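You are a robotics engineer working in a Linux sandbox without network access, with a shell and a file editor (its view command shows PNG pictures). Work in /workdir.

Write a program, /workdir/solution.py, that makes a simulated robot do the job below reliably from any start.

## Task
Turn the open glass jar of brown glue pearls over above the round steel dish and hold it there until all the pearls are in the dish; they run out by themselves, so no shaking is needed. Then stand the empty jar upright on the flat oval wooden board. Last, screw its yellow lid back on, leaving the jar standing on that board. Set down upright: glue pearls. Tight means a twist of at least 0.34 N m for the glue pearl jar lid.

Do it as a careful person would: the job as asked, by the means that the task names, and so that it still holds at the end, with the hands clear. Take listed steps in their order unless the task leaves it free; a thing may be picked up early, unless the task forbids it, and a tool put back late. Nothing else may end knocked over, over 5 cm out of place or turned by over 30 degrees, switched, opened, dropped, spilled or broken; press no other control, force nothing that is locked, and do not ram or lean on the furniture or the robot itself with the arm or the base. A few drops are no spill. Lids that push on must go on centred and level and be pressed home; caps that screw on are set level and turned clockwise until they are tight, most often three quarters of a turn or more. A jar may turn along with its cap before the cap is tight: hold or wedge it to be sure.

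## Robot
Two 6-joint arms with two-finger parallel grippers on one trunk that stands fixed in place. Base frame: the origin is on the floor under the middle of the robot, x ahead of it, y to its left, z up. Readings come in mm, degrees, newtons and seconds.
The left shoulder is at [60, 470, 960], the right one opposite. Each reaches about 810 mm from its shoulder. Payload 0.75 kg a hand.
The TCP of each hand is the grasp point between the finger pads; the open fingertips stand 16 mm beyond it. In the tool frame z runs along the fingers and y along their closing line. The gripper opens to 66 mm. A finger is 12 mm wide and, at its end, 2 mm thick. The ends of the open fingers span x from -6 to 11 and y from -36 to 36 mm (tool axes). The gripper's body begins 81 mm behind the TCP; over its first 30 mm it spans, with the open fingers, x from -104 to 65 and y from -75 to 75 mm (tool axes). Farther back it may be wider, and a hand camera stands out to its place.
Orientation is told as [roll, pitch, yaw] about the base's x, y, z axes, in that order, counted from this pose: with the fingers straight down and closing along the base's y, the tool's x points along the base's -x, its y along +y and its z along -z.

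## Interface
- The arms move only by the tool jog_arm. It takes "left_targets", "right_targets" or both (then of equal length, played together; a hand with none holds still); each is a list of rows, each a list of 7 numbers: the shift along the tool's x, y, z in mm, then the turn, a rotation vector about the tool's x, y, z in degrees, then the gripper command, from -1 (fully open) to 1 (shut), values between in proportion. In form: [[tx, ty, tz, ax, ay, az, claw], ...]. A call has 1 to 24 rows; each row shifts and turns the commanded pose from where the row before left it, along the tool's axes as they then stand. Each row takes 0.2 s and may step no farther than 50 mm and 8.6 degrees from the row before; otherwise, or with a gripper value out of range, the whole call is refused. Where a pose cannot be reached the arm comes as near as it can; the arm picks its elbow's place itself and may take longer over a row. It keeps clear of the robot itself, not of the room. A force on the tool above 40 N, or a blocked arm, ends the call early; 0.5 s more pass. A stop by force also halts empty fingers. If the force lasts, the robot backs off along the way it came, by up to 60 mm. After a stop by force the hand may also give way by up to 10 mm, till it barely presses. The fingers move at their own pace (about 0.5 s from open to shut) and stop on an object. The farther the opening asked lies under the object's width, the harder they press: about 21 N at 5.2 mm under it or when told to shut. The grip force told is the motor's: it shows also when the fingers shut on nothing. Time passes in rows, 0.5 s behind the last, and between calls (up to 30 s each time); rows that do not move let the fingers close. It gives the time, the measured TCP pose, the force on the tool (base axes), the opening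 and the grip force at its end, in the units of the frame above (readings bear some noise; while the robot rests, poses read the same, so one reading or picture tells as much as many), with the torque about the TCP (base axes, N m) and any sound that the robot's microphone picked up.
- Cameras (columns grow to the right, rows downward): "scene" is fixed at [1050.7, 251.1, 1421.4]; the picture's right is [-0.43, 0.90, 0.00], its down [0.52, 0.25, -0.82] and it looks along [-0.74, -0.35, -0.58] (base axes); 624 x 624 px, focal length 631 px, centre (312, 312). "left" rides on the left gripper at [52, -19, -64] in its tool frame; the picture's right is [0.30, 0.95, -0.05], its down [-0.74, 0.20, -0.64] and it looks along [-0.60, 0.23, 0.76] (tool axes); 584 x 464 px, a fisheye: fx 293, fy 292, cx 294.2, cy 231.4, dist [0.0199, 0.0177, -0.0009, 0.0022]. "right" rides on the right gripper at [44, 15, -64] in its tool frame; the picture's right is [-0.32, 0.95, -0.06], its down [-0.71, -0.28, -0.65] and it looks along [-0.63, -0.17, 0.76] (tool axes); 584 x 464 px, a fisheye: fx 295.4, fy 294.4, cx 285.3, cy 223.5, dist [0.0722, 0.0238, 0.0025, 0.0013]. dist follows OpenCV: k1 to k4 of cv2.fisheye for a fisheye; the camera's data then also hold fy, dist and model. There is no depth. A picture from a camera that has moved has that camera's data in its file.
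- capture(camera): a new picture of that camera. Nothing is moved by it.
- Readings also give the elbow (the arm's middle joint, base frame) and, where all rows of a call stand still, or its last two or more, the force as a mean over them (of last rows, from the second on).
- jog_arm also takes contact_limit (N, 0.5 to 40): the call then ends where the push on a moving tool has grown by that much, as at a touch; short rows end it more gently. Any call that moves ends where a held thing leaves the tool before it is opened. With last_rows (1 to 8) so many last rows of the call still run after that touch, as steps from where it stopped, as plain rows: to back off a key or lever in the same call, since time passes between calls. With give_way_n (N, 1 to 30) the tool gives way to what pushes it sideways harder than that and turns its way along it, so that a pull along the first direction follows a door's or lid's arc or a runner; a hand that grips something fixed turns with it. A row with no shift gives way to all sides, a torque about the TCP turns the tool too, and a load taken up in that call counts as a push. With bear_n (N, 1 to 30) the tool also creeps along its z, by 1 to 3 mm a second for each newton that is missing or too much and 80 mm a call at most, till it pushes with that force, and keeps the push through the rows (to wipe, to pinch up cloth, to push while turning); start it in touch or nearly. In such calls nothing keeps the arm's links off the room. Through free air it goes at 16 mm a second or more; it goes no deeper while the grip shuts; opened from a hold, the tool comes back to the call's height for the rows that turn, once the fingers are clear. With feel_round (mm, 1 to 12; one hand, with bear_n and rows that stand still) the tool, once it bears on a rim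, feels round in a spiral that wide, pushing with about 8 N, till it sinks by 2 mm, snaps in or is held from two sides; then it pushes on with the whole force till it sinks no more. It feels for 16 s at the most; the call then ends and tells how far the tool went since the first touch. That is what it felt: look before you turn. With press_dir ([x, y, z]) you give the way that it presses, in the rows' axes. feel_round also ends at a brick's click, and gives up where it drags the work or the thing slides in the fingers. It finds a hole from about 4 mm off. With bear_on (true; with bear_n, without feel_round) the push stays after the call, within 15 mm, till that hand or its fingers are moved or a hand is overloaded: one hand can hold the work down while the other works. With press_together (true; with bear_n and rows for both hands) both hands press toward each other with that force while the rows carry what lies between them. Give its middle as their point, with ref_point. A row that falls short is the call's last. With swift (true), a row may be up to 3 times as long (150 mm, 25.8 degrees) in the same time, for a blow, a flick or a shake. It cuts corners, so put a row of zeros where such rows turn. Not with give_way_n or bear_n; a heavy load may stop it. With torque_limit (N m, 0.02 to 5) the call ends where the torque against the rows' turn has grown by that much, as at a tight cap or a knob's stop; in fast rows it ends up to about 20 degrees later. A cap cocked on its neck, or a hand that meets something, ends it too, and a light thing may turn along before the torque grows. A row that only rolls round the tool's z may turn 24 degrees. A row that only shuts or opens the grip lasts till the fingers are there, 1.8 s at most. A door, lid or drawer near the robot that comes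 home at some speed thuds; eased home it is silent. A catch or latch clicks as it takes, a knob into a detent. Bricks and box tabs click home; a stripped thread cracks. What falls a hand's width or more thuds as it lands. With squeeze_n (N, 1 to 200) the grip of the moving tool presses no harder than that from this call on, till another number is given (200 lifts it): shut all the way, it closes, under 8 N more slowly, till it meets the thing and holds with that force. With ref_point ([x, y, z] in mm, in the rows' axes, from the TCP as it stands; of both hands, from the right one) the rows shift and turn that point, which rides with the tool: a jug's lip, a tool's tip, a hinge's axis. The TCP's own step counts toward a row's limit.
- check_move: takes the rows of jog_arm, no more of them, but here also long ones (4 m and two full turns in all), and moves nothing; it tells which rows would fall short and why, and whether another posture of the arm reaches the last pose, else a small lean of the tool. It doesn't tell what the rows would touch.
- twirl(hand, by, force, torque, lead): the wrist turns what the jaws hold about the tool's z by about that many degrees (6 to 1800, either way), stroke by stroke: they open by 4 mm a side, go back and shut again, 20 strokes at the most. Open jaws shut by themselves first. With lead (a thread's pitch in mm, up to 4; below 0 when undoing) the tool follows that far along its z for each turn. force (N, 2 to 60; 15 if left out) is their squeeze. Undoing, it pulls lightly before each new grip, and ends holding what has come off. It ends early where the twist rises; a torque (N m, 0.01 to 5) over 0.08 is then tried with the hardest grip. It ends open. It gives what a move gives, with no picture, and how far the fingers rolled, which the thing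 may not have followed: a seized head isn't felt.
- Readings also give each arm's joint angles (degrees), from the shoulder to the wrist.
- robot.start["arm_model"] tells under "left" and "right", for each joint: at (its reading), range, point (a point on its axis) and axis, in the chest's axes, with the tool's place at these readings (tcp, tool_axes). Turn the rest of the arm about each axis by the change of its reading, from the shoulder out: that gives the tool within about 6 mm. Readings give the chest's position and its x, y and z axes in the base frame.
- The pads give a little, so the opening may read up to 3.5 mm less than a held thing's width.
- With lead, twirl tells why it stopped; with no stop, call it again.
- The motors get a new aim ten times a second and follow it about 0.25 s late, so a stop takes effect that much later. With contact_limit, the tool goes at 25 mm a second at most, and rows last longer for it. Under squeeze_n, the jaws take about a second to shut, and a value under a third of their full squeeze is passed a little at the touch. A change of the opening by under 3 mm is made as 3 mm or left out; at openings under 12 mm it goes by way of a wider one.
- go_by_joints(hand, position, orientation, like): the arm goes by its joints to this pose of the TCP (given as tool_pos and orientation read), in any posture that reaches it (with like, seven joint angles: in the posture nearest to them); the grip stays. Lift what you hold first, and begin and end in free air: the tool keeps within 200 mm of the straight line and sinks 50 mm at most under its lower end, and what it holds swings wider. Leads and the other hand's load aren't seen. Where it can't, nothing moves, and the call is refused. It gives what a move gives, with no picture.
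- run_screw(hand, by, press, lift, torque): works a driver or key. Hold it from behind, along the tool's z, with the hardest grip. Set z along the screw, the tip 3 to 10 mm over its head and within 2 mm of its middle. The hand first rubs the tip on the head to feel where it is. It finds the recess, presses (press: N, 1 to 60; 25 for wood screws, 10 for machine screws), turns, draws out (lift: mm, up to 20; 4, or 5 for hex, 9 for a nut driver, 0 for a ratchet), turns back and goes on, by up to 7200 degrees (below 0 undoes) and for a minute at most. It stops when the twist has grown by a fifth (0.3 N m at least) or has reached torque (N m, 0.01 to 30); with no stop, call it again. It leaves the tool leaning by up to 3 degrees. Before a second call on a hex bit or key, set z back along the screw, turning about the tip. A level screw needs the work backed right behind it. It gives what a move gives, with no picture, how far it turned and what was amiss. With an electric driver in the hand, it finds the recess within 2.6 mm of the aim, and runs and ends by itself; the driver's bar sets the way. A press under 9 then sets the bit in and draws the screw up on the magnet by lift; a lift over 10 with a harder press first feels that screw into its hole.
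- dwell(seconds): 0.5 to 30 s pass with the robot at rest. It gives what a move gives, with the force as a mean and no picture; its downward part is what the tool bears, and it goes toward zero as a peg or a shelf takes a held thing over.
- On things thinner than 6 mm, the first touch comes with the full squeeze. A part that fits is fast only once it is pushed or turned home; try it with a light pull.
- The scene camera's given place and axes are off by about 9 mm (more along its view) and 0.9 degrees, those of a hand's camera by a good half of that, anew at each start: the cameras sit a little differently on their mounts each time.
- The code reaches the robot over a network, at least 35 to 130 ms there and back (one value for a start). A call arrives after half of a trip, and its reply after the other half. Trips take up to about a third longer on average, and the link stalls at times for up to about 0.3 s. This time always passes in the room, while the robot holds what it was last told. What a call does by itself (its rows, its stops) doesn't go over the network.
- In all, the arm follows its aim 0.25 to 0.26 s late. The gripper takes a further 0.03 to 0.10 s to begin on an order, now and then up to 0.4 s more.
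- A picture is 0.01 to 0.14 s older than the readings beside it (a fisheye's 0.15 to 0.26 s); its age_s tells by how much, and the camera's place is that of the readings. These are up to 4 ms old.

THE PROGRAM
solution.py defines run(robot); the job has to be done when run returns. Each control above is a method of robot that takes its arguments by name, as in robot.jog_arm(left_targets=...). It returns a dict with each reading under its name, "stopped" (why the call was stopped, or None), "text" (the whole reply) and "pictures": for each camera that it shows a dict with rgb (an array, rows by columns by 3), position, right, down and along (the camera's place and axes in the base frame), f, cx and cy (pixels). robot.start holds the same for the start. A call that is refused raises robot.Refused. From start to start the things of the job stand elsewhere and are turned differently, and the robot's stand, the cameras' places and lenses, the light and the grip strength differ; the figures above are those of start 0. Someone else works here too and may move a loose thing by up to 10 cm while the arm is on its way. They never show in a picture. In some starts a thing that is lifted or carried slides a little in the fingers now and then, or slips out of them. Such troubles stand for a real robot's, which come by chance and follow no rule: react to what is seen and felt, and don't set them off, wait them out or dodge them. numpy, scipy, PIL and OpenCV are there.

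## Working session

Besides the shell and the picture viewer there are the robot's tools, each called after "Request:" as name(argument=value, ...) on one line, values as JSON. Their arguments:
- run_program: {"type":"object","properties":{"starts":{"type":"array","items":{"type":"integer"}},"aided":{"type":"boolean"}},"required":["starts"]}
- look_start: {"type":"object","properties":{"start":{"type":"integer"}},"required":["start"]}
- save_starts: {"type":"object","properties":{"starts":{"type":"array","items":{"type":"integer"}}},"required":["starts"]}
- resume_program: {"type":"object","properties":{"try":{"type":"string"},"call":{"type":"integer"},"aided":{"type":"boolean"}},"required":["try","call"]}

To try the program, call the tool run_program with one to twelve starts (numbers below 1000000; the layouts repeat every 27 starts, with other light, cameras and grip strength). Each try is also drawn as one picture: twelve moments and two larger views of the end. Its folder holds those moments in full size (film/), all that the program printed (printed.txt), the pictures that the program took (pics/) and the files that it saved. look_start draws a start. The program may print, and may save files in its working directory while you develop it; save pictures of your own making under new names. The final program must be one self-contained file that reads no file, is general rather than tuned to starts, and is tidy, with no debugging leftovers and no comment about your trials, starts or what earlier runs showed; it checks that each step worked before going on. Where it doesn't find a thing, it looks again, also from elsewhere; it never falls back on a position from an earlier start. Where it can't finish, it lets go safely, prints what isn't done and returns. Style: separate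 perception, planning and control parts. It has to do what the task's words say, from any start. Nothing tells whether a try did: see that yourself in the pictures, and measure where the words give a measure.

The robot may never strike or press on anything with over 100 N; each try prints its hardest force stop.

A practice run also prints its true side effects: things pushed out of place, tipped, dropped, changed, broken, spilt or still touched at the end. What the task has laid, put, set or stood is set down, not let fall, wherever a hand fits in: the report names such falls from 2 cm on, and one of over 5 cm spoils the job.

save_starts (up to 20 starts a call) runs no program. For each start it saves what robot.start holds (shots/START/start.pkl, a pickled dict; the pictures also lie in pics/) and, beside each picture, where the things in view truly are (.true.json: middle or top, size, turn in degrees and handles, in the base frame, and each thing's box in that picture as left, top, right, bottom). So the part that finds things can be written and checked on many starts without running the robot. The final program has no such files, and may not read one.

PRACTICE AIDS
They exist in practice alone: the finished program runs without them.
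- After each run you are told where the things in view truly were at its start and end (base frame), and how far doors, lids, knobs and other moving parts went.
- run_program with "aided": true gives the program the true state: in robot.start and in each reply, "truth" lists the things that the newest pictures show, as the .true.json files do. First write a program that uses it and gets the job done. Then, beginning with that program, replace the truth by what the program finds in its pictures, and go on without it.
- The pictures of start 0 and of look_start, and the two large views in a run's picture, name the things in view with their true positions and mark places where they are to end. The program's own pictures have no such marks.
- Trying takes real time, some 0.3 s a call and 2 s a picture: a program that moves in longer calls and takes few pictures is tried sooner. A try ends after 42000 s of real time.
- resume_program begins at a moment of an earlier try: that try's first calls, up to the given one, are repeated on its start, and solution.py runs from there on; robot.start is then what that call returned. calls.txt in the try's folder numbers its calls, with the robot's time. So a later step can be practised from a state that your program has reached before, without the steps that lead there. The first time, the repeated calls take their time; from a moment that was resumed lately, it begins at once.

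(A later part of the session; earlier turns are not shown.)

Request:
run_program(starts=[0,2,5,7,14,26], aided=true)

```text
start 0: the program ran to its end; ended at 231 s after 170 calls; force stops 0; side effects: pearl jar/cap is still touched; picture: runs/020_start0/film.png
truly, at the start (base frame, mm): glue pearl jar middle [410.0, -47.0, 853.0], turned -23.0 degrees; screw dish middle [639.0, -199.0, 822.0], turned 100.0 degrees; oval beech plaque middle [561.0, 28.0, 815.0], turned 80.0 degrees; glue pearl jar lid middle [525.0, 217.0, 811.0], turned -51.0 degrees
truly, at the end (base frame, mm): glue pearl jar middle [579.0, 70.0, 875.0], turned -49.0 degrees; screw dish middle [637.0, -196.0, 822.0], turned 97.0 degrees; oval beech plaque middle [561.0, 28.0, 815.0], turned 80.0 degrees; glue pearl jar lid middle [579.0, 71.0, 923.0], turned -121.0 degrees; turner wax stick middle [703.0, -41.0, 814.0], turned 80.0 degrees; crepe rubber cleaning stick middle [682.0, 299.0, 821.0], turned 101.0 degrees
pearls False
CRASH Trouble('stopped in row 5 (right hand): the held thing left the tool; the commanded pose is now the measured one')

start 2: the program ran to its end; ended at 250 s after 202 calls; force stops 0; side effects: none; picture: runs/020_start2/film.png
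truly, at the start (base frame, mm): glue pearl jar middle [436.0, -103.0, 842.0], turned -97.0 degrees; screw dish middle [477.0, -255.0, 811.0], turned -63.0 degrees; oval beech plaque middle [347.0, 20.0, 804.0], turned 92.0 degrees; glue pearl jar lid middle [459.0, 175.0, 800.0], turned 2.0 degrees; turner wax stick middle [520.0, -55.0, 803.0], turned 97.0 degrees; crepe rubber cleaning stick middle [579.0, 200.0, 810.0], turned 65.0 degrees
truly, at the end (base frame, mm): glue pearl jar middle [348.0, 24.0, 864.0], turned -79.0 degrees; screw dish middle [477.0, -254.0, 811.0], turned -64.0 degrees; oval beech plaque middle [347.0, 20.0, 804.0], turned 92.0 degrees; glue pearl jar lid middle [348.0, 24.0, 909.0], turned 162.0 degrees; crepe rubber cleaning stick middle [579.0, 200.0, 810.0], turned 65.0 degrees; turner wax stick middle [520.0, -55.0, 803.0], turned 97.0 degrees
pearls False
True

start 5: the program ran to its end; ended at 129 s after 87 calls; force stops 0; side effects: pearl jar is still touched; picture: runs/020_start5/film.png
truly, at the start (base frame, mm): glue pearl jar middle [324.0, -60.0, 839.0], turned 17.0 degrees; screw dish middle [382.0, -206.0, 808.0], turned -169.0 degrees; oval beech plaque middle [356.0, 83.0, 801.0], turned 18.0 degrees; glue pearl jar lid middle [449.0, 259.0, 798.0], turned -4.0 degrees; turner wax stick middle [517.0, -30.0, 800.0], turned 111.0 degrees
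truly, at the end (base frame, mm): 
pearls False
CRASH Trouble('stopped in row 11 (left hand): the held thing left the tool; the commanded pose is now the measured one')

start 7: the program ran to its end; ended at 153 s after 116 calls; force stops 0; side effects: pearl jar is still touched; pearl jar/cap is still touched; picture: runs/020_start7/film.png
truly, at the start (base frame, mm): glue pearl jar middle [459.0, 80.0, 840.0], turned 87.0 degrees; screw dish middle [369.0, 245.0, 809.0], turned -12.0 degrees; oval beech plaque middle [506.0, -81.0, 802.0], turned -75.0 degrees; turner wax stick middle [344.0, 59.0, 801.0], turned -135.0 degrees; crepe rubber cleaning stick middle [416.0, -237.0, 808.0], turned -132.0 degrees; glue pearl jar lid middle [532.0, -264.0, 798.0], turned -168.0 degrees
truly, at the end (base frame, mm): glue pearl jar middle [508.0, -90.0, 862.0], turned 90.0 degrees; screw dish middle [368.0, 245.0, 809.0], turned -12.0 degrees; oval beech plaque middle [506.0, -81.0, 802.0], turned -74.0 degrees; glue pearl jar lid middle [529.0, -70.0, 988.0], turned -145.0 degrees; crepe rubber cleaning stick middle [416.0, -237.0, 808.0], turned -132.0 degrees; turner wax stick middle [344.0, 59.0, 801.0], turned -135.0 degrees
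pearls False
CRASH Trouble("the right arm can't go straight there")

start 14: the program ran to its end; ended at 98 s after 67 calls; force stops 0; side effects: none; picture: runs/020_start14/film.png
truly, at the start (base frame, mm): glue pearl jar middle [351.0, -5.0, 842.0], turned -173.0 degrees; screw dish middle [638.0, -186.0, 811.0], turned -119.0 degrees; oval beech plaque middle [444.0, 90.0, 804.0], turned 86.0 degrees; glue pearl jar lid middle [422.0, 228.0, 801.0], turned -17.0 degrees
truly, at the end (base frame, mm): glue pearl jar middle [452.0, 91.0, 864.0], turned -174.0 degrees; screw dish middle [638.0, -182.0, 811.0], turned -128.0 degrees; oval beech plaque middle [444.0, 90.0, 804.0], turned 86.0 degrees; turner wax stick middle [621.0, -5.0, 803.0], turned 142.0 degrees; glue pearl jar lid middle [422.0, 228.0, 801.0], turned -17.0 degrees; crepe rubber cleaning stick middle [614.0, 310.0, 811.0], turned 96.0 degrees
pearls False
CRASH Trouble("the jar doesn't stand on the board")

start 26: the program ran to its end; ended at 234 s after 191 calls; force stops 0; side effects: none; picture: runs/020_start26/film.png
truly, at the start (base frame, mm): glue pearl jar middle [272.0, -76.0, 849.0], turned -16.0 degrees; screw dish middle [521.0, -302.0, 818.0], turned 89.0 degrees; oval beech plaque middle [348.0, 67.0, 811.0], turned 140.0 degrees; glue pearl jar lid middle [460.0, 181.0, 807.0], turned 46.0 degrees; turner wax stick middle [565.0, -41.0, 810.0], turned 93.0 degrees; crepe rubber cleaning stick middle [583.0, 180.0, 817.0], turned 122.0 degrees
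truly, at the end (base frame, mm): glue pearl jar middle [351.0, 68.0, 871.0], turned -21.0 degrees; screw dish middle [521.0, -301.0, 818.0], turned 86.0 degrees; oval beech plaque middle [348.0, 67.0, 811.0], turned 140.0 degrees; glue pearl jar lid middle [351.0, 68.0, 916.0], turned -152.0 degrees; crepe rubber cleaning stick middle [583.0, 180.0, 817.0], turned 122.0 degrees; turner wax stick middle [565.0, -41.0, 810.0], turned 93.0 degrees
pearls False
True
```

```bash
cd /workdir/runs && for s in 14 0; do sed -n '/== pour/,/== take_lid/p' 020_start$s/dbg.txt | grep -v '^ ' | cut -c1-135 | sed 's/ lid\[.*//'; done; echo; sed -n '/== hold_jar/,$p' 020_start5/dbg.txt | grep -v '^ '| cut -c1-150;  sed -n '/== hold_jar/,$p' 020_start7/dbg.txt | grep -v '^ '| cut -c1-150
```

```text
[25] ===== pour
[26]   s#13 dish ok v1.00 s0.86 q0.86 top [ 646.1 -193.   786.2] n [-0.9  0.9] -> [ 644.1 -190.1  789.6] err [ 6.1 -4.1 -3.4]
[27]   r#14 dish NOT SEEN
[29]   r#15 load jar ok w53.2 [ 3.9 -0.5  2.4] pitch 23.7 roll -0.7 tilt 2.1 jar[645, -188, 908]y159t3
[30]   r#16 dish ok v0.42 s0.97 q0.97 top [ 640.3 -189.8  785.5] n [5.  0.2] -> [ 641.7 -190.3  789.9] err [ 3.7 -4.3 -3.1]
[31]   s#17 dish ok v0.68 s1.00 q1.00 top [ 643.1 -193.7  785.3] n [0.3 0.7] -> [ 641.6 -190.2  789.8] err [ 3.6 -4.2 -3.2]
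[32] settle r t43 0.63 [ 640.8 -194.2  934.9] F [4 0 2] w [66.0, 53.2] jar[640, -187, 894]y159t1
[34]   s#18 dish ok v0.64 s1.00 q1.00 top [ 647.6 -201.2  776.4] n [0.2 2.1] -> [ 641.4 -190.1  789.6] err [ 3.4 -4.1 -3.4]
[35]   r#19 load jar ok w53.6 [ 4.6 -0.3  1.8] pitch 23.2 roll -1.3 tilt 64.7 jar[692, -194, 880]y-161t64
[36] settle r t49 1.83 [ 657.7 -196.7  899.4] F [-20  -3   4] w [66.0, 53.2] jar[694, -195, 884]y-160t65
[41]   r#20 load jar NOT SEEN w52.8 [ 4.6 -0.3  1.8] pitch 23.2 roll -1.3 tilt 163.0 jar[651, -169, 949]y-40t161
[45]   r#22 load jar ok w52.8 [ 3.3 -1.   1.4] pitch 25.2 roll -1.1 tilt 1.5 jar[638, -187, 880]y163t2
[45] ===== stand_jar
[46]   s#23 board NOT SEEN
[47]   l#24 board ok v1.00 s0.93 q0.93 top [450.7  84.8 783.6] n [-2.2  2.8] -> [448.2  88.4 789.2] err [ 4.2 -1.6 -3.8]
[49]   r#25 load jar ok w52.8 [ 2.9 -0.5  1. ] pitch 26.3 roll -0.3 tilt 1.3 jar[447, 90, 908]y-174t1
[50]   s#26 board ok v0.55 s0.75 q0.75 top [452.7 164.7 739.7] n [-1.3  3.8] -> [440.6 185.3 788.3] err [-3.4 95.3 -4.7]
[51]   l#27 board ok v0.81 s0.92 q0.92 top [450.7  84.5 782.2] n [-2.   3.2] -> [447.4  88.7 788.1] err [ 3.4 -1.3 -4.9]
[52]   r#28 board ok v0.39 s0.79 q0.79 top [453.8  89.6 807.5] n [-0.1 -0.5] -> [448.   87.5 788.5] err [ 4.  -2.5 -4.5]
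[54] settle r t86 1.52 [447.5  86.1 913.4] F [-2  0  2] w [66.0, 52.8] jar[449, 90, 884]y-174t1
[55]   r#29 load jar ok w52.8 [ 3.1 -0.2  1.3] pitch 25.7 roll 0.3 tilt 0.9 jar[449, 90, 883]y-174t1
[55] PRINT pearls False
[63] lower r t93 7.23 [449.1  85.  894.5] F [5 1 6] w [66.0, 52.8] jar[451, 90, 865]y-174t1
[64] relax r t94  [449.3  84.8 894.5] F [-4 -4  1] w [66.0, 52.8] jar[451, 90, 865]y-174t1
[65] open r t95  [449.2  84.7 894.3] F [1 0 0] w [66.0, 66.0] jar[452, 91, 864]y-174t0
[67]   r#30 jar NOT SEEN
[67] Traceback (most recent call last):
<run_path>.Trouble: the jar doesn't stand on the board

[67] PRINT CRASH Trouble("the jar doesn't stand on the board")
[25] ===== pour
[26]   s#10 dish ok v1.00 s0.99 q0.99 top [ 644.8 -201.1  801.6] n [0.6 1.4] -> [ 644.  -201.8  800.1] err [ 5.  -2.8 -3.9]
[27]   r#11 dish NOT SEEN
[29]   r#12 load jar ok w53.3 [ 3.4 -0.7  5.9] pitch 22.4 roll -1.0 tilt 2.1 jar[642, -196, 919]y-48t2
[30]   r#13 dish ok v0.39 s1.00 q1.00 top [ 644.3 -204.5  797. ] n [3.  0.1] -> [ 643.1 -202.6  800.1] err [ 4.1 -3.6 -3.9]
[31]   s#14 dish ok v0.69 s0.96 q0.96 top [ 644.4 -200.8  801.5] n [0.2 0.5] -> [ 643.  -202.2  800. ] err [ 4.  -3.2 -4. ]
[32] settle r t46 0.49 [ 640.1 -208.5  946.7] F [4 1 3] w [66.0, 53.3] jar[640, -200, 907]y-47t1
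[34]   s#15 dish ok v0.58 s0.98 q0.98 top [ 634.1 -210.3  788.4] n [1.4 2. ] -> [ 642.9 -201.7  799.9] err [ 3.9 -2.7 -4.1]
[35]   r#16 load jar ok w53.0 [ 1.4 -0.7  6.5] pitch 23.3 roll -1.3 tilt 65.1 jar[697, -208, 894]y-34t64
[36] settle r t52 2.18 [ 656.4 -210.3  910.9] F [17  3 -6] w [66.0, 53.0] jar[696, -208, 895]y-36t65
[41]   r#17 load jar ok w53.0 [ 1.3 -0.5  6.5] pitch 23.4 roll -0.6 tilt 163.1 jar[647, -183, 964]y164t163
[45]   r#19 load jar ok w53.0 [ 1.1 -0.5  6.8] pitch 23.5 roll -0.3 tilt 0.4 jar[640, -201, 893]y-46t1
[45] ===== stand_jar
[46]   s#20 board ok v1.00 s0.98 q0.98 top [555.7  21.5 788.6] n [2.9 3.4] -> [564.8  25.7 799.5] err [ 3.8 -2.3 -4.5]
[47]   l#21 board ok v1.00 s0.93 q0.93 top [572.8  19.6 791.1] n [-0.6  3. ] -> [564.9  25.8 799.2] err [ 3.9 -2.2 -4.8]
[49]   r#22 load jar ok w53.0 [-1.9 -0.2  7.4] pitch 24.9 roll 0.3 tilt 1.9 jar[563, 46, 916]y-35t1
[50]   s#23 board ok v0.88 s0.98 q0.98 top [557.7  22.3 790.7] n [3.3 2.3] -> [564.9  26.  798.9] err [ 3.9 -2.  -5.1]
[51]   l#24 board ok v0.88 s0.93 q0.93 top [571.7  18.8 791.3] n [-0.6  3. ] -> [564.8  26.1 798.7] err [ 3.8 -1.9 -5.3]
[52]   r#25 board ok v0.44 s1.00 q1.00 top [565.6  26.5 802.6] n [0.2 0.1] -> [564.7  25.9 798.7] err [ 3.7 -2.1 -5.3]
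[55] settle r t89 1.26 [563.2  39.6 931.3] F [3 3 1] w [66.0, 53.0] jar[561, 48, 888]y-35t1
[56]   r#26 load jar ok w53.0 [-1.9 -0.2  7.4] pitch 25.1 roll 0.2 tilt 0.3 jar[561, 48, 888]y-35t1
[56] PRINT pearls False
[60] lower r t93 13.26 [563.9  38.7 917.8] F [3 0 5] w [66.0, 53.0] jar[562, 47, 875]y-40t0
[61] relax r t94  [564.1  38.7 917.7] F [8 8 0] w [66.0, 53.0] jar[563, 47, 875]y-40t0
[62] open r t96  [564.   38.1 917.2] F [-6 -5  1] w [66.0, 66.0] jar[563, 47, 875]y-40t0
[64]   r#27 jar ok v1.00 s0.96 q0.96 top [566.8  44.9 818.8] n [-0.1 -0.2] -> [566.8  45.  820.8] err [ 3.8 -2.  -5.2]
[65] ===== take_lid

[72] ===== hold_jar
[75]   r#33 jar ok v1.00 s0.79 q0.77 top [358.3  92.7 808.7] n [ 1.  -0.8] -> [359.2  88.8 811.6] err [ 1.2  1.8 -0.4]
[76] settle r t118 2.05 [360.9  44.4 903.2] F [ -9 -11   6] w [59.2, 66.0] jar[358, 87, 861]y17t0 lid[447, 261, 830]y-2t2
[77]   r#34 jar ok v1.00 s0.87 q0.85 top [359.5  89.3 814. ] n [-0.1 -0.6] -> [359.2  88.6 811.5] err [ 1.2  1.6 -0.5]
[78] settle r t120 1.05 [360.2  81.1 902.1] F [-10 -13   7] w [59.2, 66.0] jar[358, 87, 861]y17t0 lid[447, 261, 830]y-2t2
[79]   r#35 jar ok v0.82 s0.88 q0.88 top [360.1  87.  810.5] n [-0.2 -1.5] -> [359.3  88.1 811.2] err [ 1.3  1.1 -0.8]
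[84] lower r t124 0.38 [359.1  80.7 891.6] F [-10 -11   9] w [59.2, 66.0] jar[358, 87, 861]y17t0 lid[447, 261, 830]y-2t2
[85] shut r t126  [359.2  80.7 891.5] F [-11 -11   9] w [59.2, 65.6] jar[358, 87, 861]y17t0 lid[447, 261, 830]y-2t2
[86]   r#36 jar ok v1.00 s0.88 q0.85 top [358.7  87.6 811.9] n [-0.1 -0.6] -> [359.   87.7 811.2] err [ 1.   0.7 -0.8]
[86] ===== set_lid
[87] STOP stopped in row 11 (left hand): the held thing left the tool; the commanded pose is now the measured one {}
[87] SOUND heard: thud
[87] Traceback (most recent call last):
<run_path>.Trouble: stopped in row 11 (left hand): the held thing left the tool; the commanded pose is now the measured one

[87] PRINT CRASH Trouble('stopped in row 11 (left hand): the held thing left the tool; the commanded pose is now the measured one')
[90] ===== hold_jar
[93]   l#33 jar NOT SEEN
[94]   s#34 jar ok v1.00 s1.00 q1.00 top [506.4 -91.9 806.7] n [-0.1  0.7] -> [508.4 -88.7 810.7] err [ 0.4  1.3 -2.3]
[95] settle l t132 1.68 [499.6 -45.9 903.9] F [-13  12   6] w [65.8, 60.2] jar[508, -90, 862]y90t0 lid[529, -266, 840]y-169t0
[96]   l#35 jar NOT SEEN
[97]   s#36 jar ok v0.89 s0.98 q0.98 top [506.6 -91.  807.3] n [0.5 0.9] -> [508.6 -88.7 810.6] err [ 0.6  1.3 -2.4]
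[102] settle l t138 1.06 [506.7 -80.5 900.7] F [-11   9   0] w [65.8, 60.2] jar[508, -90, 862]y90t0 lid[529, -266, 840]y-169t0
[103]   l#37 jar NOT SEEN
[104]   s#38 jar ok v0.54 s1.00 q0.95 top [508.4 -89.1 810.3] n [-0.6  0.2] -> [508.6 -88.8 810.6] err [ 0.6  1.2 -2.4]
[110] lower l t143 0.4 [506.5 -81.8 891. ] F [-14  12   9] w [65.8, 60.2] jar[508, -90, 862]y90t0 lid[529, -266, 840]y-169t0
[111] shut l t144  [506.1 -82.6 889.7] F [-15  13   9] w [64.7, 60.2] jar[508, -90, 862]y90t0 lid[529, -266, 840]y-169t0
[112]   l#39 jar NOT SEEN
[112] ===== set_lid
[115]   r#40 load lid ok w60.2 [2.2 0.  6.9] pitch 74.4 roll -0.2 tilt 0.8 lid[528, -70, 986]y-145t1
[116]   r#41 jar ok v0.46 s1.00 q1.00 top [508.3 -88.9 807.7] n [-1.4  0.9] -> [508.5 -88.8 810.6] err [ 0.5  1.2 -2.4]
[116] Traceback (most recent call last):
<run_path>.Trouble: the right arm can't go straight there

[116] PRINT CRASH Trouble("the right arm can't go straight there")
```

```bash
cd /workdir/runs && sed -n '/== hold_jar/,$p' 020_start0/dbg.txt | grep -v '^ '| cut -c1-150; for s in 2 26; do echo; grep -E 'twist|shut|lower|seat' 020_start$s/dbg.txt | awk '{printf "%s%s:%s ", substr($2,1,2),$3,$5} /shut/{match($0,/w \[[^]]*\]/); printf "%s ", substr($0,RSTART,RLENGTH)}'; done
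```

```text
[79] ===== hold_jar
[82]   r#34 jar NOT SEEN
[83]   s#35 jar ok v1.00 s1.00 q1.00 top [563.7  42.4 818.8] n [-0.4  0.7] -> [567.1  44.  822.1] err [ 4.1 -3.  -3.9]
[88] settle r t131 0.72 [548.7   4.7 915.5] F [ 18  13 -10] w [59.5, 66.0] jar[563, 47, 875]y-40t0 lid[523, 218, 846]y-51t1
[89]   r#36 jar ok v1.00 s0.81 q0.76 top [568.5  44.6 822.3] n [-0.3 -0.3] -> [567.4  44.3 822. ] err [ 4.4 -2.7 -4. ]
[98] settle r t139 2.74 [565.3  36.8 915.4] F [ 4  4 -1] w [59.5, 66.0] jar[563, 47, 875]y-40t0 lid[523, 218, 846]y-51t1
[99]   r#37 jar ok v0.74 s0.77 q0.77 top [566.5  40.5 820. ] n [-0.1 -1.9] -> [565.9  42.8 821.7] err [ 2.9 -4.2 -4.3]
[104] settle r t144 1.13 [563.6  35.7 913.3] F [-2 -2 -3] w [59.5, 66.0] jar[563, 47, 875]y-40t0 lid[523, 218, 846]y-51t1
[105]   r#38 jar ok v0.83 s0.88 q0.77 top [566.5  45.2 823.4] n [-0.5  0.2] -> [566.4  43.6 821.7] err [ 3.4 -3.4 -4.3]
[108] lower r t147 13.9 [563.5  36.  915.6] F [ 0 -1  4] w [59.5, 66.0] jar[563, 47, 875]y-40t0 lid[523, 218, 846]y-51t1
[109] shut r t148  [563.2  36.4 916.6] F [-6 -8  5] w [59.5, 53.0] jar[563, 47, 875]y-40t0 lid[523, 218, 846]y-51t1
[110]   r#39 jar ok v0.66 s0.74 q0.74 top [566.   41.1 820.1] n [-0.  -1.8] -> [566.   42.9 821.4] err [ 3.  -4.1 -4.6]
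[110] ===== set_lid
[113]   l#40 load lid NOT SEEN w59.5 [ 3.6 -0.3  6. ] pitch 49.7 roll 0.5 tilt 0.5 lid[605, 43, 1003]y-70t2
[114]   l#41 jar NOT SEEN
[117] settle l t161 2.14 [584.5  35.9 957.1] F [ 4 -6 -6] w [59.5, 53.0] jar[563, 47, 875]y-40t0 lid[583, 41, 949]y-71t1
[118]   l#42 jar NOT SEEN
[125] settle l t168 5.19 [567.3  43.9 953.5] F [ 3 -1  5] w [59.5, 53.0] jar[563, 48, 875]y-40t0 lid[566, 49, 944]y-71t2
[126]   l#43 load lid NOT SEEN w59.5 [ 3.6 -0.3  6. ] pitch 49.7 roll 0.5 tilt 0.8 lid[566, 49, 944]y-71t2
[129] settle l t172 0.78 [565.5  44.  943.9] F [ 7 -7  7] w [59.5, 53.0] jar[563, 47, 875]y-40t0 lid[564, 49, 935]y-71t1
[132] lower l t174 15.27 [566.7  42.8 944.1] F [ 6 -3 10] w [59.5, 53.0] jar[564, 47, 875]y-41t0 lid[566, 47, 935]y-72t2
[134] STOP stopped in row 3 (left hand): the force on the tool changed by as much as was asked; the commanded pose now lies on the row's line, as far 
[134] seat l t192  [568.5  41.3 941.2] F [-8  8 -3] w [59.5, 53.3] jar[566, 44, 875]y-40t0 lid[567, 46, 933]y-72t1
[135]   l#44 jar NOT SEEN
[135] ===== screw
[136] twist l t193 -0.06 [568.9  40.8 940.9] F [ 17 -17   2] w [59.5, 53.3] jar[566, 44, 875]y-40t0 lid[568, 45, 933]y-82t1
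[137] twist l t194 -0.0 [570.3  41.6 940.8] F [ 19 -16   2] w [59.5, 53.3] jar[566, 44, 875]y-40t0 lid[569, 46, 933]y-92t1
[138] twist l t196 -0.06 [566.5  39.7 944. ] F [-17  11  -1] w [59.5, 53.3] jar[566, 44, 875]y-40t0 lid[565, 44, 936]y-102t1
[139] twist l t197 -0.07 [566.   39.7 943.2] F [-20  13  -2] w [59.5, 53.3] jar[566, 44, 875]y-40t0 lid[564, 44, 935]y-112t1
[140] open l t198  [565.9  39.5 942.9] F [-19  13  -3] w [66.0, 53.3] jar[566, 44, 875]y-40t0 lid[565, 44, 933]y-112t3
[141] open r t199  [566.2  33.7 915.9] F [ 4  4 -1] w [66.0, 66.0] jar[566, 44, 875]y-40t0 lid[567, 38, 927]y-118t21
[142] relax r t200  [568.9  31.2 917.1] F [ 8  7 -7] w [66.0, 66.0] jar[566, 44, 875]y-40t0 lid[567, 38, 927]y-118t21
[146] lower r t204 19.22 [569.4  31.6 920.7] F [-15 -12   5] w [66.0, 66.0] jar[566, 44, 875]y-40t0 lid[567, 38, 927]y-118t21
[147] shut r t205  [569.1  32.4 922.4] F [-9 -8  5] w [66.0, 60.1] jar[566, 44, 875]y-41t0 lid[567, 38, 928]y-118t21
[148]   r#45 jar NOT SEEN
[149]   l#46 jar NOT SEEN
[151]   l#47 jar NOT SEEN
[154] settle l t212 5.7 [560.7  38.9 931.7] F [  8 -17   3] w [66.0, 60.1] jar[566, 44, 875]y-41t0 lid[567, 39, 927]y-118t22
[155] shut l t213  [560.2  36.9 932.1] F [ 10 -24   5] w [60.5, 60.1] jar[566, 43, 875]y-40t1 lid[567, 39, 928]y-118t21
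[156] twist l t215 0.51 [562.7  41.1 931.4] F [ 13 -23   3] w [60.5, 60.8] jar[568, 45, 875]y-47t0 lid[568, 42, 928]y-124t19
[157] twist l t217 0.5 [565.1  46.4 932. ] F [ 15 -20   4] w [60.5, 61.4] jar[569, 50, 875]y-53t0 lid[569, 46, 928]y-133t21
[158] twist l t218 0.48 [568.1  50.3 933.2] F [-19   8   2] w [60.5, 59.8] jar[571, 55, 875]y-59t0 lid[571, 50, 929]y-144t23
[159] twist l t220 0.56 [571.1  54.  934.6] F [-15   8   3] w [60.5, 58.3] jar[573, 58, 876]y-66t2 lid[573, 53, 930]y-154t25
[160] open l t221  [572.8  55.6 935. ] F [-15   9   2] w [66.0, 58.3] jar[572, 58, 875]y-66t1 lid[572, 54, 930]y-154t25
[161] open r t222  [567.5  34.1 918.8] F [-8 -5  2] w [66.0, 66.0] jar[571, 58, 875]y-66t0 lid[571, 58, 923]y-137t0
[162] relax r t223  [567.7  34.  918.8] F [-2  1 -4] w [66.0, 66.0] jar[571, 58, 875]y-66t0 lid[571, 58, 923]y-137t0
[166] lower r t227 18.43 [568.1  34.2 919.9] F [-16 -11   5] w [66.0, 66.0] jar[571, 58, 875]y-66t0 lid[571, 58, 923]y-137t0
[167] shut r t228  [566.1  36.2 919.5] F [-16 -12   5] w [66.0, 58.3] jar[573, 59, 875]y-67t0 lid[573, 59, 923]y-139t0
[168]   r#48 jar NOT SEEN
[169]   l#49 jar ok v0.76 s0.96 q0.96 top [576.3  51.6 822.1] n [ 1.2 -0.5] -> [569.3  44.9 822.7] err [ -2.7 -14.1  -3.3]
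[170] STOP stopped in row 5 (right hand): the held thing left the tool; the commanded pose is now the measured one {}
[170] Traceback (most recent call last):
<run_path>.Trouble: stopped in row 5 (right hand): the held thing left the tool; the commanded pose is now the measured one

[170] PRINT CRASH Trouble('stopped in row 5 (right hand): the held thing left the tool; the commanded pose is now the measured one')

shr:[ w [65.9, 53.6] lor:14.41 shl:[465.3 w [60.5, 65.9] lor:-0.47 shr:[353.4 w [60.5, 65.5] lol:10.13 sel:[351.8 twl:0.1 twl:0.06 twl:0.1 twl:0.12 twl:0.1 twl:0.07 twl:0.09 shl:[354.1 w [60.1, 64.4] twl:0.14 twl:0.06 twl:0.11 twl:0.11 twl:0.08 twl:0.08 twl:0.12 lor:0.31 shr:[350.7 w [65.9, 64.8] shl:[353.9 w [59.4, 64.8] twl:0.11 twl:0.12 twl:0.14 twl:0.06 twl:0.1 twl:0.1 twl:0.12 shl:[354.6 w [60.1, 64.4] twl:0.12 twl:0.14 twl:0.17 twl:0.34 twl:0.56 twl:0.7 shl:[353.6 w [59.8, 64.4] twl:0.76 
shr:[269.1 w [66.1, 53.6] lor:17.95 shl:[461.8 w [59.7, 65.5] lor:0.41 shr:[349.4 w [59.7, 65.8] lol:13.25 sel:[351.5 twl:0.04 twl:0.05 twl:0.05 twl:0.04 twl:0.06 twl:0.06 twl:0.06 shl:[350.1 w [60.0, 65.2] twl:0.08 twl:0.08 twl:0.08 twl:0.14 twl:0.1 twl:0.12 twl:0.12 shl:[351.1 w [60.0, 65.2] twl:0.06 twl:0.14 twl:0.12 twl:0.15 twl:0.1 twl:0.12 twl:0.14 shl:[349.8 w [59.4, 65.2] twl:0.1 twl:0.11 twl:0.09 twl:0.32 twl:0.53 twl:0.7 shl:[348.3 w [59.7, 65.0] twl:0.94 
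```

```bash
cd /workdir/dev; ls; wc -l src/*.py rec.py; cat mk.sh; cat src/a_geometry.py src/b_robot.py
```

```text
fing.py
geo.py
lg.py
lib.py
mk.sh
montage.py
pics.py
rec.py
sfm.py
src
src_old
t1.py
t10.py
t11.py
t12.py
t13.py
t14.py
t15.py
t16.py
t17.py
t18.py
t19.py
t2.py
t20.py
t21.py
t3.py
t4.py
t5.py
t6.py
t7.py
t8.py
t9.py
vw.py
x
  122 src/a_geometry.py
   85 src/b_robot.py
  318 src/c_pictures.py
  199 src/d_survey.py
  194 src/e_planning.py
  128 src/f_control.py
  228 src/g_task.py
   69 rec.py
 1343 total
cd /workdir/dev; if [ "$1" = final ]; then cat src/*.py > ../solution.py; else cat src/*.py rec.py > ../solution.py; fi; python3 -m py_compile ../solution.py; rm -rf ../__pycache__
"""Empty a jar of glue pearls into a dish, stand it on a board and screw its lid on.

Lengths are in mm and angles in degrees. A pose is a 4 x 4 matrix. A thing's frame has its
origin in the middle of its foot, with z up.
"""
import itertools
from dataclasses import dataclass

import cv2
import numpy as np
from numpy.linalg import inv, norm
from scipy.ndimage import map_coordinates, maximum_filter, uniform_filter1d
from scipy.spatial.transform import Rotation

# ======================================================================================
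# Geometry
# ======================================================================================

UP = np.array([0.0, 0.0, 1.0])
FINGERS_DOWN = np.diag([-1.0, 1.0, -1.0])


def turn(vector):
    """The rotation matrix of a rotation vector."""
    return cv2.Rodrigues(np.radians(np.asarray(vector, float)))[0]


def turn_vector(matrix):
    return Rotation.from_matrix(matrix[:3, :3]).as_rotvec(degrees=True)


def turn_onto(a, b):
    """The smallest rotation that takes direction a to direction b."""
    axis = np.cross(a, b)
    return turn(axis / max(norm(axis), 1e-12) * angle(a, b))


def angle(a, b):
    return np.degrees(np.arctan2(norm(np.cross(a, b)), np.dot(a, b)))


def bearing(vector):
    return np.degrees(np.arctan2(vector[..., 1], vector[..., 0]))


def tilt(place):
    return np.degrees(np.arccos(np.clip(place[..., 2, 2], -1, 1)))


def unit(vectors):
    return vectors / np.maximum(norm(vectors, axis=-1, keepdims=True), 1e-12)


def pose(position=(0, 0, 0), rotation=np.eye(3)):
    count = np.broadcast_shapes(np.shape(position)[:-1], np.shape(rotation)[:-2])
    result = np.tile(np.eye(4), (*count, 1, 1))
    result[..., :3, :3], result[..., :3, 3] = rotation, position
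    return result


def spin(axis, degrees):
    """The poses that are turned by these angles about the axis "x", "y" or "z"."""
    i, j = {"x": (1, 2), "y": (2, 0), "z": (0, 1)}[axis]
    cos, sin = np.cos(np.radians(degrees)), np.sin(np.radians(degrees))
    result = np.tile(np.eye(4), (*np.shape(degrees), 1, 1))
    result[..., i, i], result[..., i, j], result[..., j, i], result[..., j, j] = cos, -sin, sin, cos
    return result


def pose_from_axes(position, axes):
    u, _, v = np.linalg.svd(np.array(axes, float).T)
    return pose(position, u @ v)


def nudge(step):
    """The pose of a shift and a rotation vector."""
    return pose(step[:3], turn(step[3:]))


def step_between(a, b):
    """The shift and rotation vector, in the axes of a, that lead from pose a to pose b."""
    change = inv(a) @ b
    return np.r_[change[:3, 3], turn_vector(change)]


def raised(place, height):
    return pose(np.multiply.outer(height, UP)) @ place


def distance(a, b):
    return norm((a - b)[..., :3, 3], axis=-1)


def line(a, b, stride=20.0, twist=6.0):
    """Evenly spaced poses that lead from pose a to pose b."""
    step = step_between(a, b)
    count = int(np.ceil(max(norm(step[:3]) / stride, norm(step[3:]) / twist, 1)))
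    return np.array([a @ nudge(step * k / count) for k in range(1, count + 1)])


def apply(place, points):
    shift = place[..., :3, 3] if np.ndim(points) == 1 else place[..., None, :3, 3]
    return np.asarray(points, float) @ np.swapaxes(place[..., :3, :3], -1, -2) + shift


def compass(count):
    """So many level unit vectors, evenly spread."""
    angles = np.arange(count) * 2 * np.pi / count
    return np.c_[np.cos(angles), np.sin(angles), np.zeros(count)]



def facing(yaw, pitch, roll=0.0):
    """A tool that heads along yaw and dips by pitch; without roll its camera is underneath."""
    return spin("z", yaw) @ spin("y", 90 + np.asarray(pitch)) @ spin("z", roll)


def combinations(*choices):
    """For each list of choices, its value in each combination of them all."""
    return [grid.ravel() for grid in np.meshgrid(*choices, indexing="ij")]


# ======================================================================================
# The robot's build
# ======================================================================================

HANDS = ("left", "right")
FULL_OPENING = 66.0
PLATFORM_FRONT, PLATFORM_TOP = 180.0, 833.0

# Balls (x, y, z, radius) that cover the open hand, in the tool's frame.
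FINGER_BALLS = np.array([(x, side * y, z, radius) for side in (-1, 1) for x, y, z, radius in
                         ((3, 35, 9, 7), (2, 39, -5, 11), (1, 44, -25, 17), (-1, 51, -50, 23))])
BODY_BALLS = np.array([(x, y, -90, 17) for x in (-11, 18) for y in (-62, -31, 0, 31, 62)] + [
    (55, -12, -82, 17), (55, 12, -82, 17), (-92, 0, -108, 26), (-55, 0, -112, 26),
    (0, 0, -125, 36), (0, 0, -160, 36), (0, 0, -200, 40)])
HAND_BALLS = np.vstack([FINGER_BALLS, BODY_BALLS])


def carried(place, balls):
    """Balls that ride with a pose, in the base frame."""
    centres = apply(place, balls[:, :3])
    return np.concatenate([centres, np.broadcast_to(balls[:, 3:], centres[..., :1].shape)], axis=-1)


def finger_corners(opening, side):
    """The corners of the part of a finger that its hand's camera sees, in the tool's frame."""
    return np.array([(x, side * (opening / 2 + y), 15.5 - back) for back in (0, 25, 50)
                     for x in (-1 - 0.36 * back, 8.7 + 0.2 * back)
                     for y in (0.1 * back, 1.8 + 0.43 * back)])


class Chain:
    """The kinematics of an arm with its elbow up and its wrist bent forward."""
    UPPER_ARM, CRANK, FOREARM, HAND = 305.9, 11.3, 300.0, 200.0
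    LOWEST = np.array([-170, -100, 36, -172, 12, -172])
    HIGHEST = np.array([170, 68, 174, 172, 124, 172])

    def __init__(self, hand):
        self.side = 1 if hand == "left" else -1
        self.shoulder = np.array([60.0, 470.0 * self.side, 960.0])

    def heading(self, place, inward=0.0):
        """The bearing from the shoulder to a place, turned toward the other arm."""
        return bearing(place[..., :3, 3] - self.shoulder) - self.side * inward

    def links(self, joints):
        """The poses of the elbow, the wrist and the tool."""
        q = np.moveaxis(joints, -1, 0)
        elbow = (pose(self.shoulder) @ spin("z", q[0]) @ spin("y", q[1] + self.CRANK)
                 @ pose(UP * self.UPPER_ARM))
        wrist = elbow @ spin("y", q[2] - self.CRANK) @ pose(UP * self.FOREARM)
        return elbow, wrist, (wrist @ spin("z", q[3]) @ spin("y", q[4]) @ spin("z", q[5])
                              @ pose(UP * self.HAND))

    def tool(self, joints):
        return self.links(joints)[2]

    def joints(self, tool):
        """The joint angles for poses of the tool; out of reach, the elbow comes out straight."""
        wrist = apply(tool, -UP * self.HAND) - self.shoulder
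        upper, fore = self.UPPER_ARM, self.FOREARM
        bend = np.arccos(np.clip((norm(wrist, axis=-1) ** 2 - upper ** 2 - fore ** 2)
                                 / (2 * upper * fore), -1, 1))
        slope = (np.arctan2(norm(wrist[..., :2], axis=-1), wrist[..., 2])
                 - np.arctan2(fore * np.sin(bend), upper + fore * np.cos(bend)))
        slope, bend = np.degrees(slope), np.degrees(bend)
        rest = spin("y", -slope - bend) @ spin("z", -bearing(wrist)) @ tool
        return np.stack([bearing(wrist), slope - self.CRANK, bend + self.CRANK,
                         bearing(rest[..., :2, 2]), tilt(rest),
                         bearing(rest[..., 2, :2] * [-1, 1])], axis=-1)

    def balls(self, joints):
        """Balls that cover the hand and the arm."""
        elbow, wrist, tool = self.links(joints)
        link = np.array([(0, 0, -back, 38) for back in range(0, 300, 50)])
        return np.concatenate([carried(tool, HAND_BALLS), carried(wrist, link),
                               carried(elbow, link)], axis=-2)

    def strain(self, joints):
        """How near a path comes to the joints' limits: 0 if well clear, infinite if beyond."""
        room = np.minimum(joints - self.LOWEST, self.HIGHEST - joints).min(axis=-2)
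        jump = np.abs(np.diff(joints, axis=-2)).max(axis=(-2, -1), initial=0)
        strain = np.sum(np.maximum([10, 8, 20, 10, 15, 10] - room, 0) ** 2, axis=-1) / 10
        return np.where((room.min(axis=-1) < 0) | (jump > 200), np.inf, strain)
```

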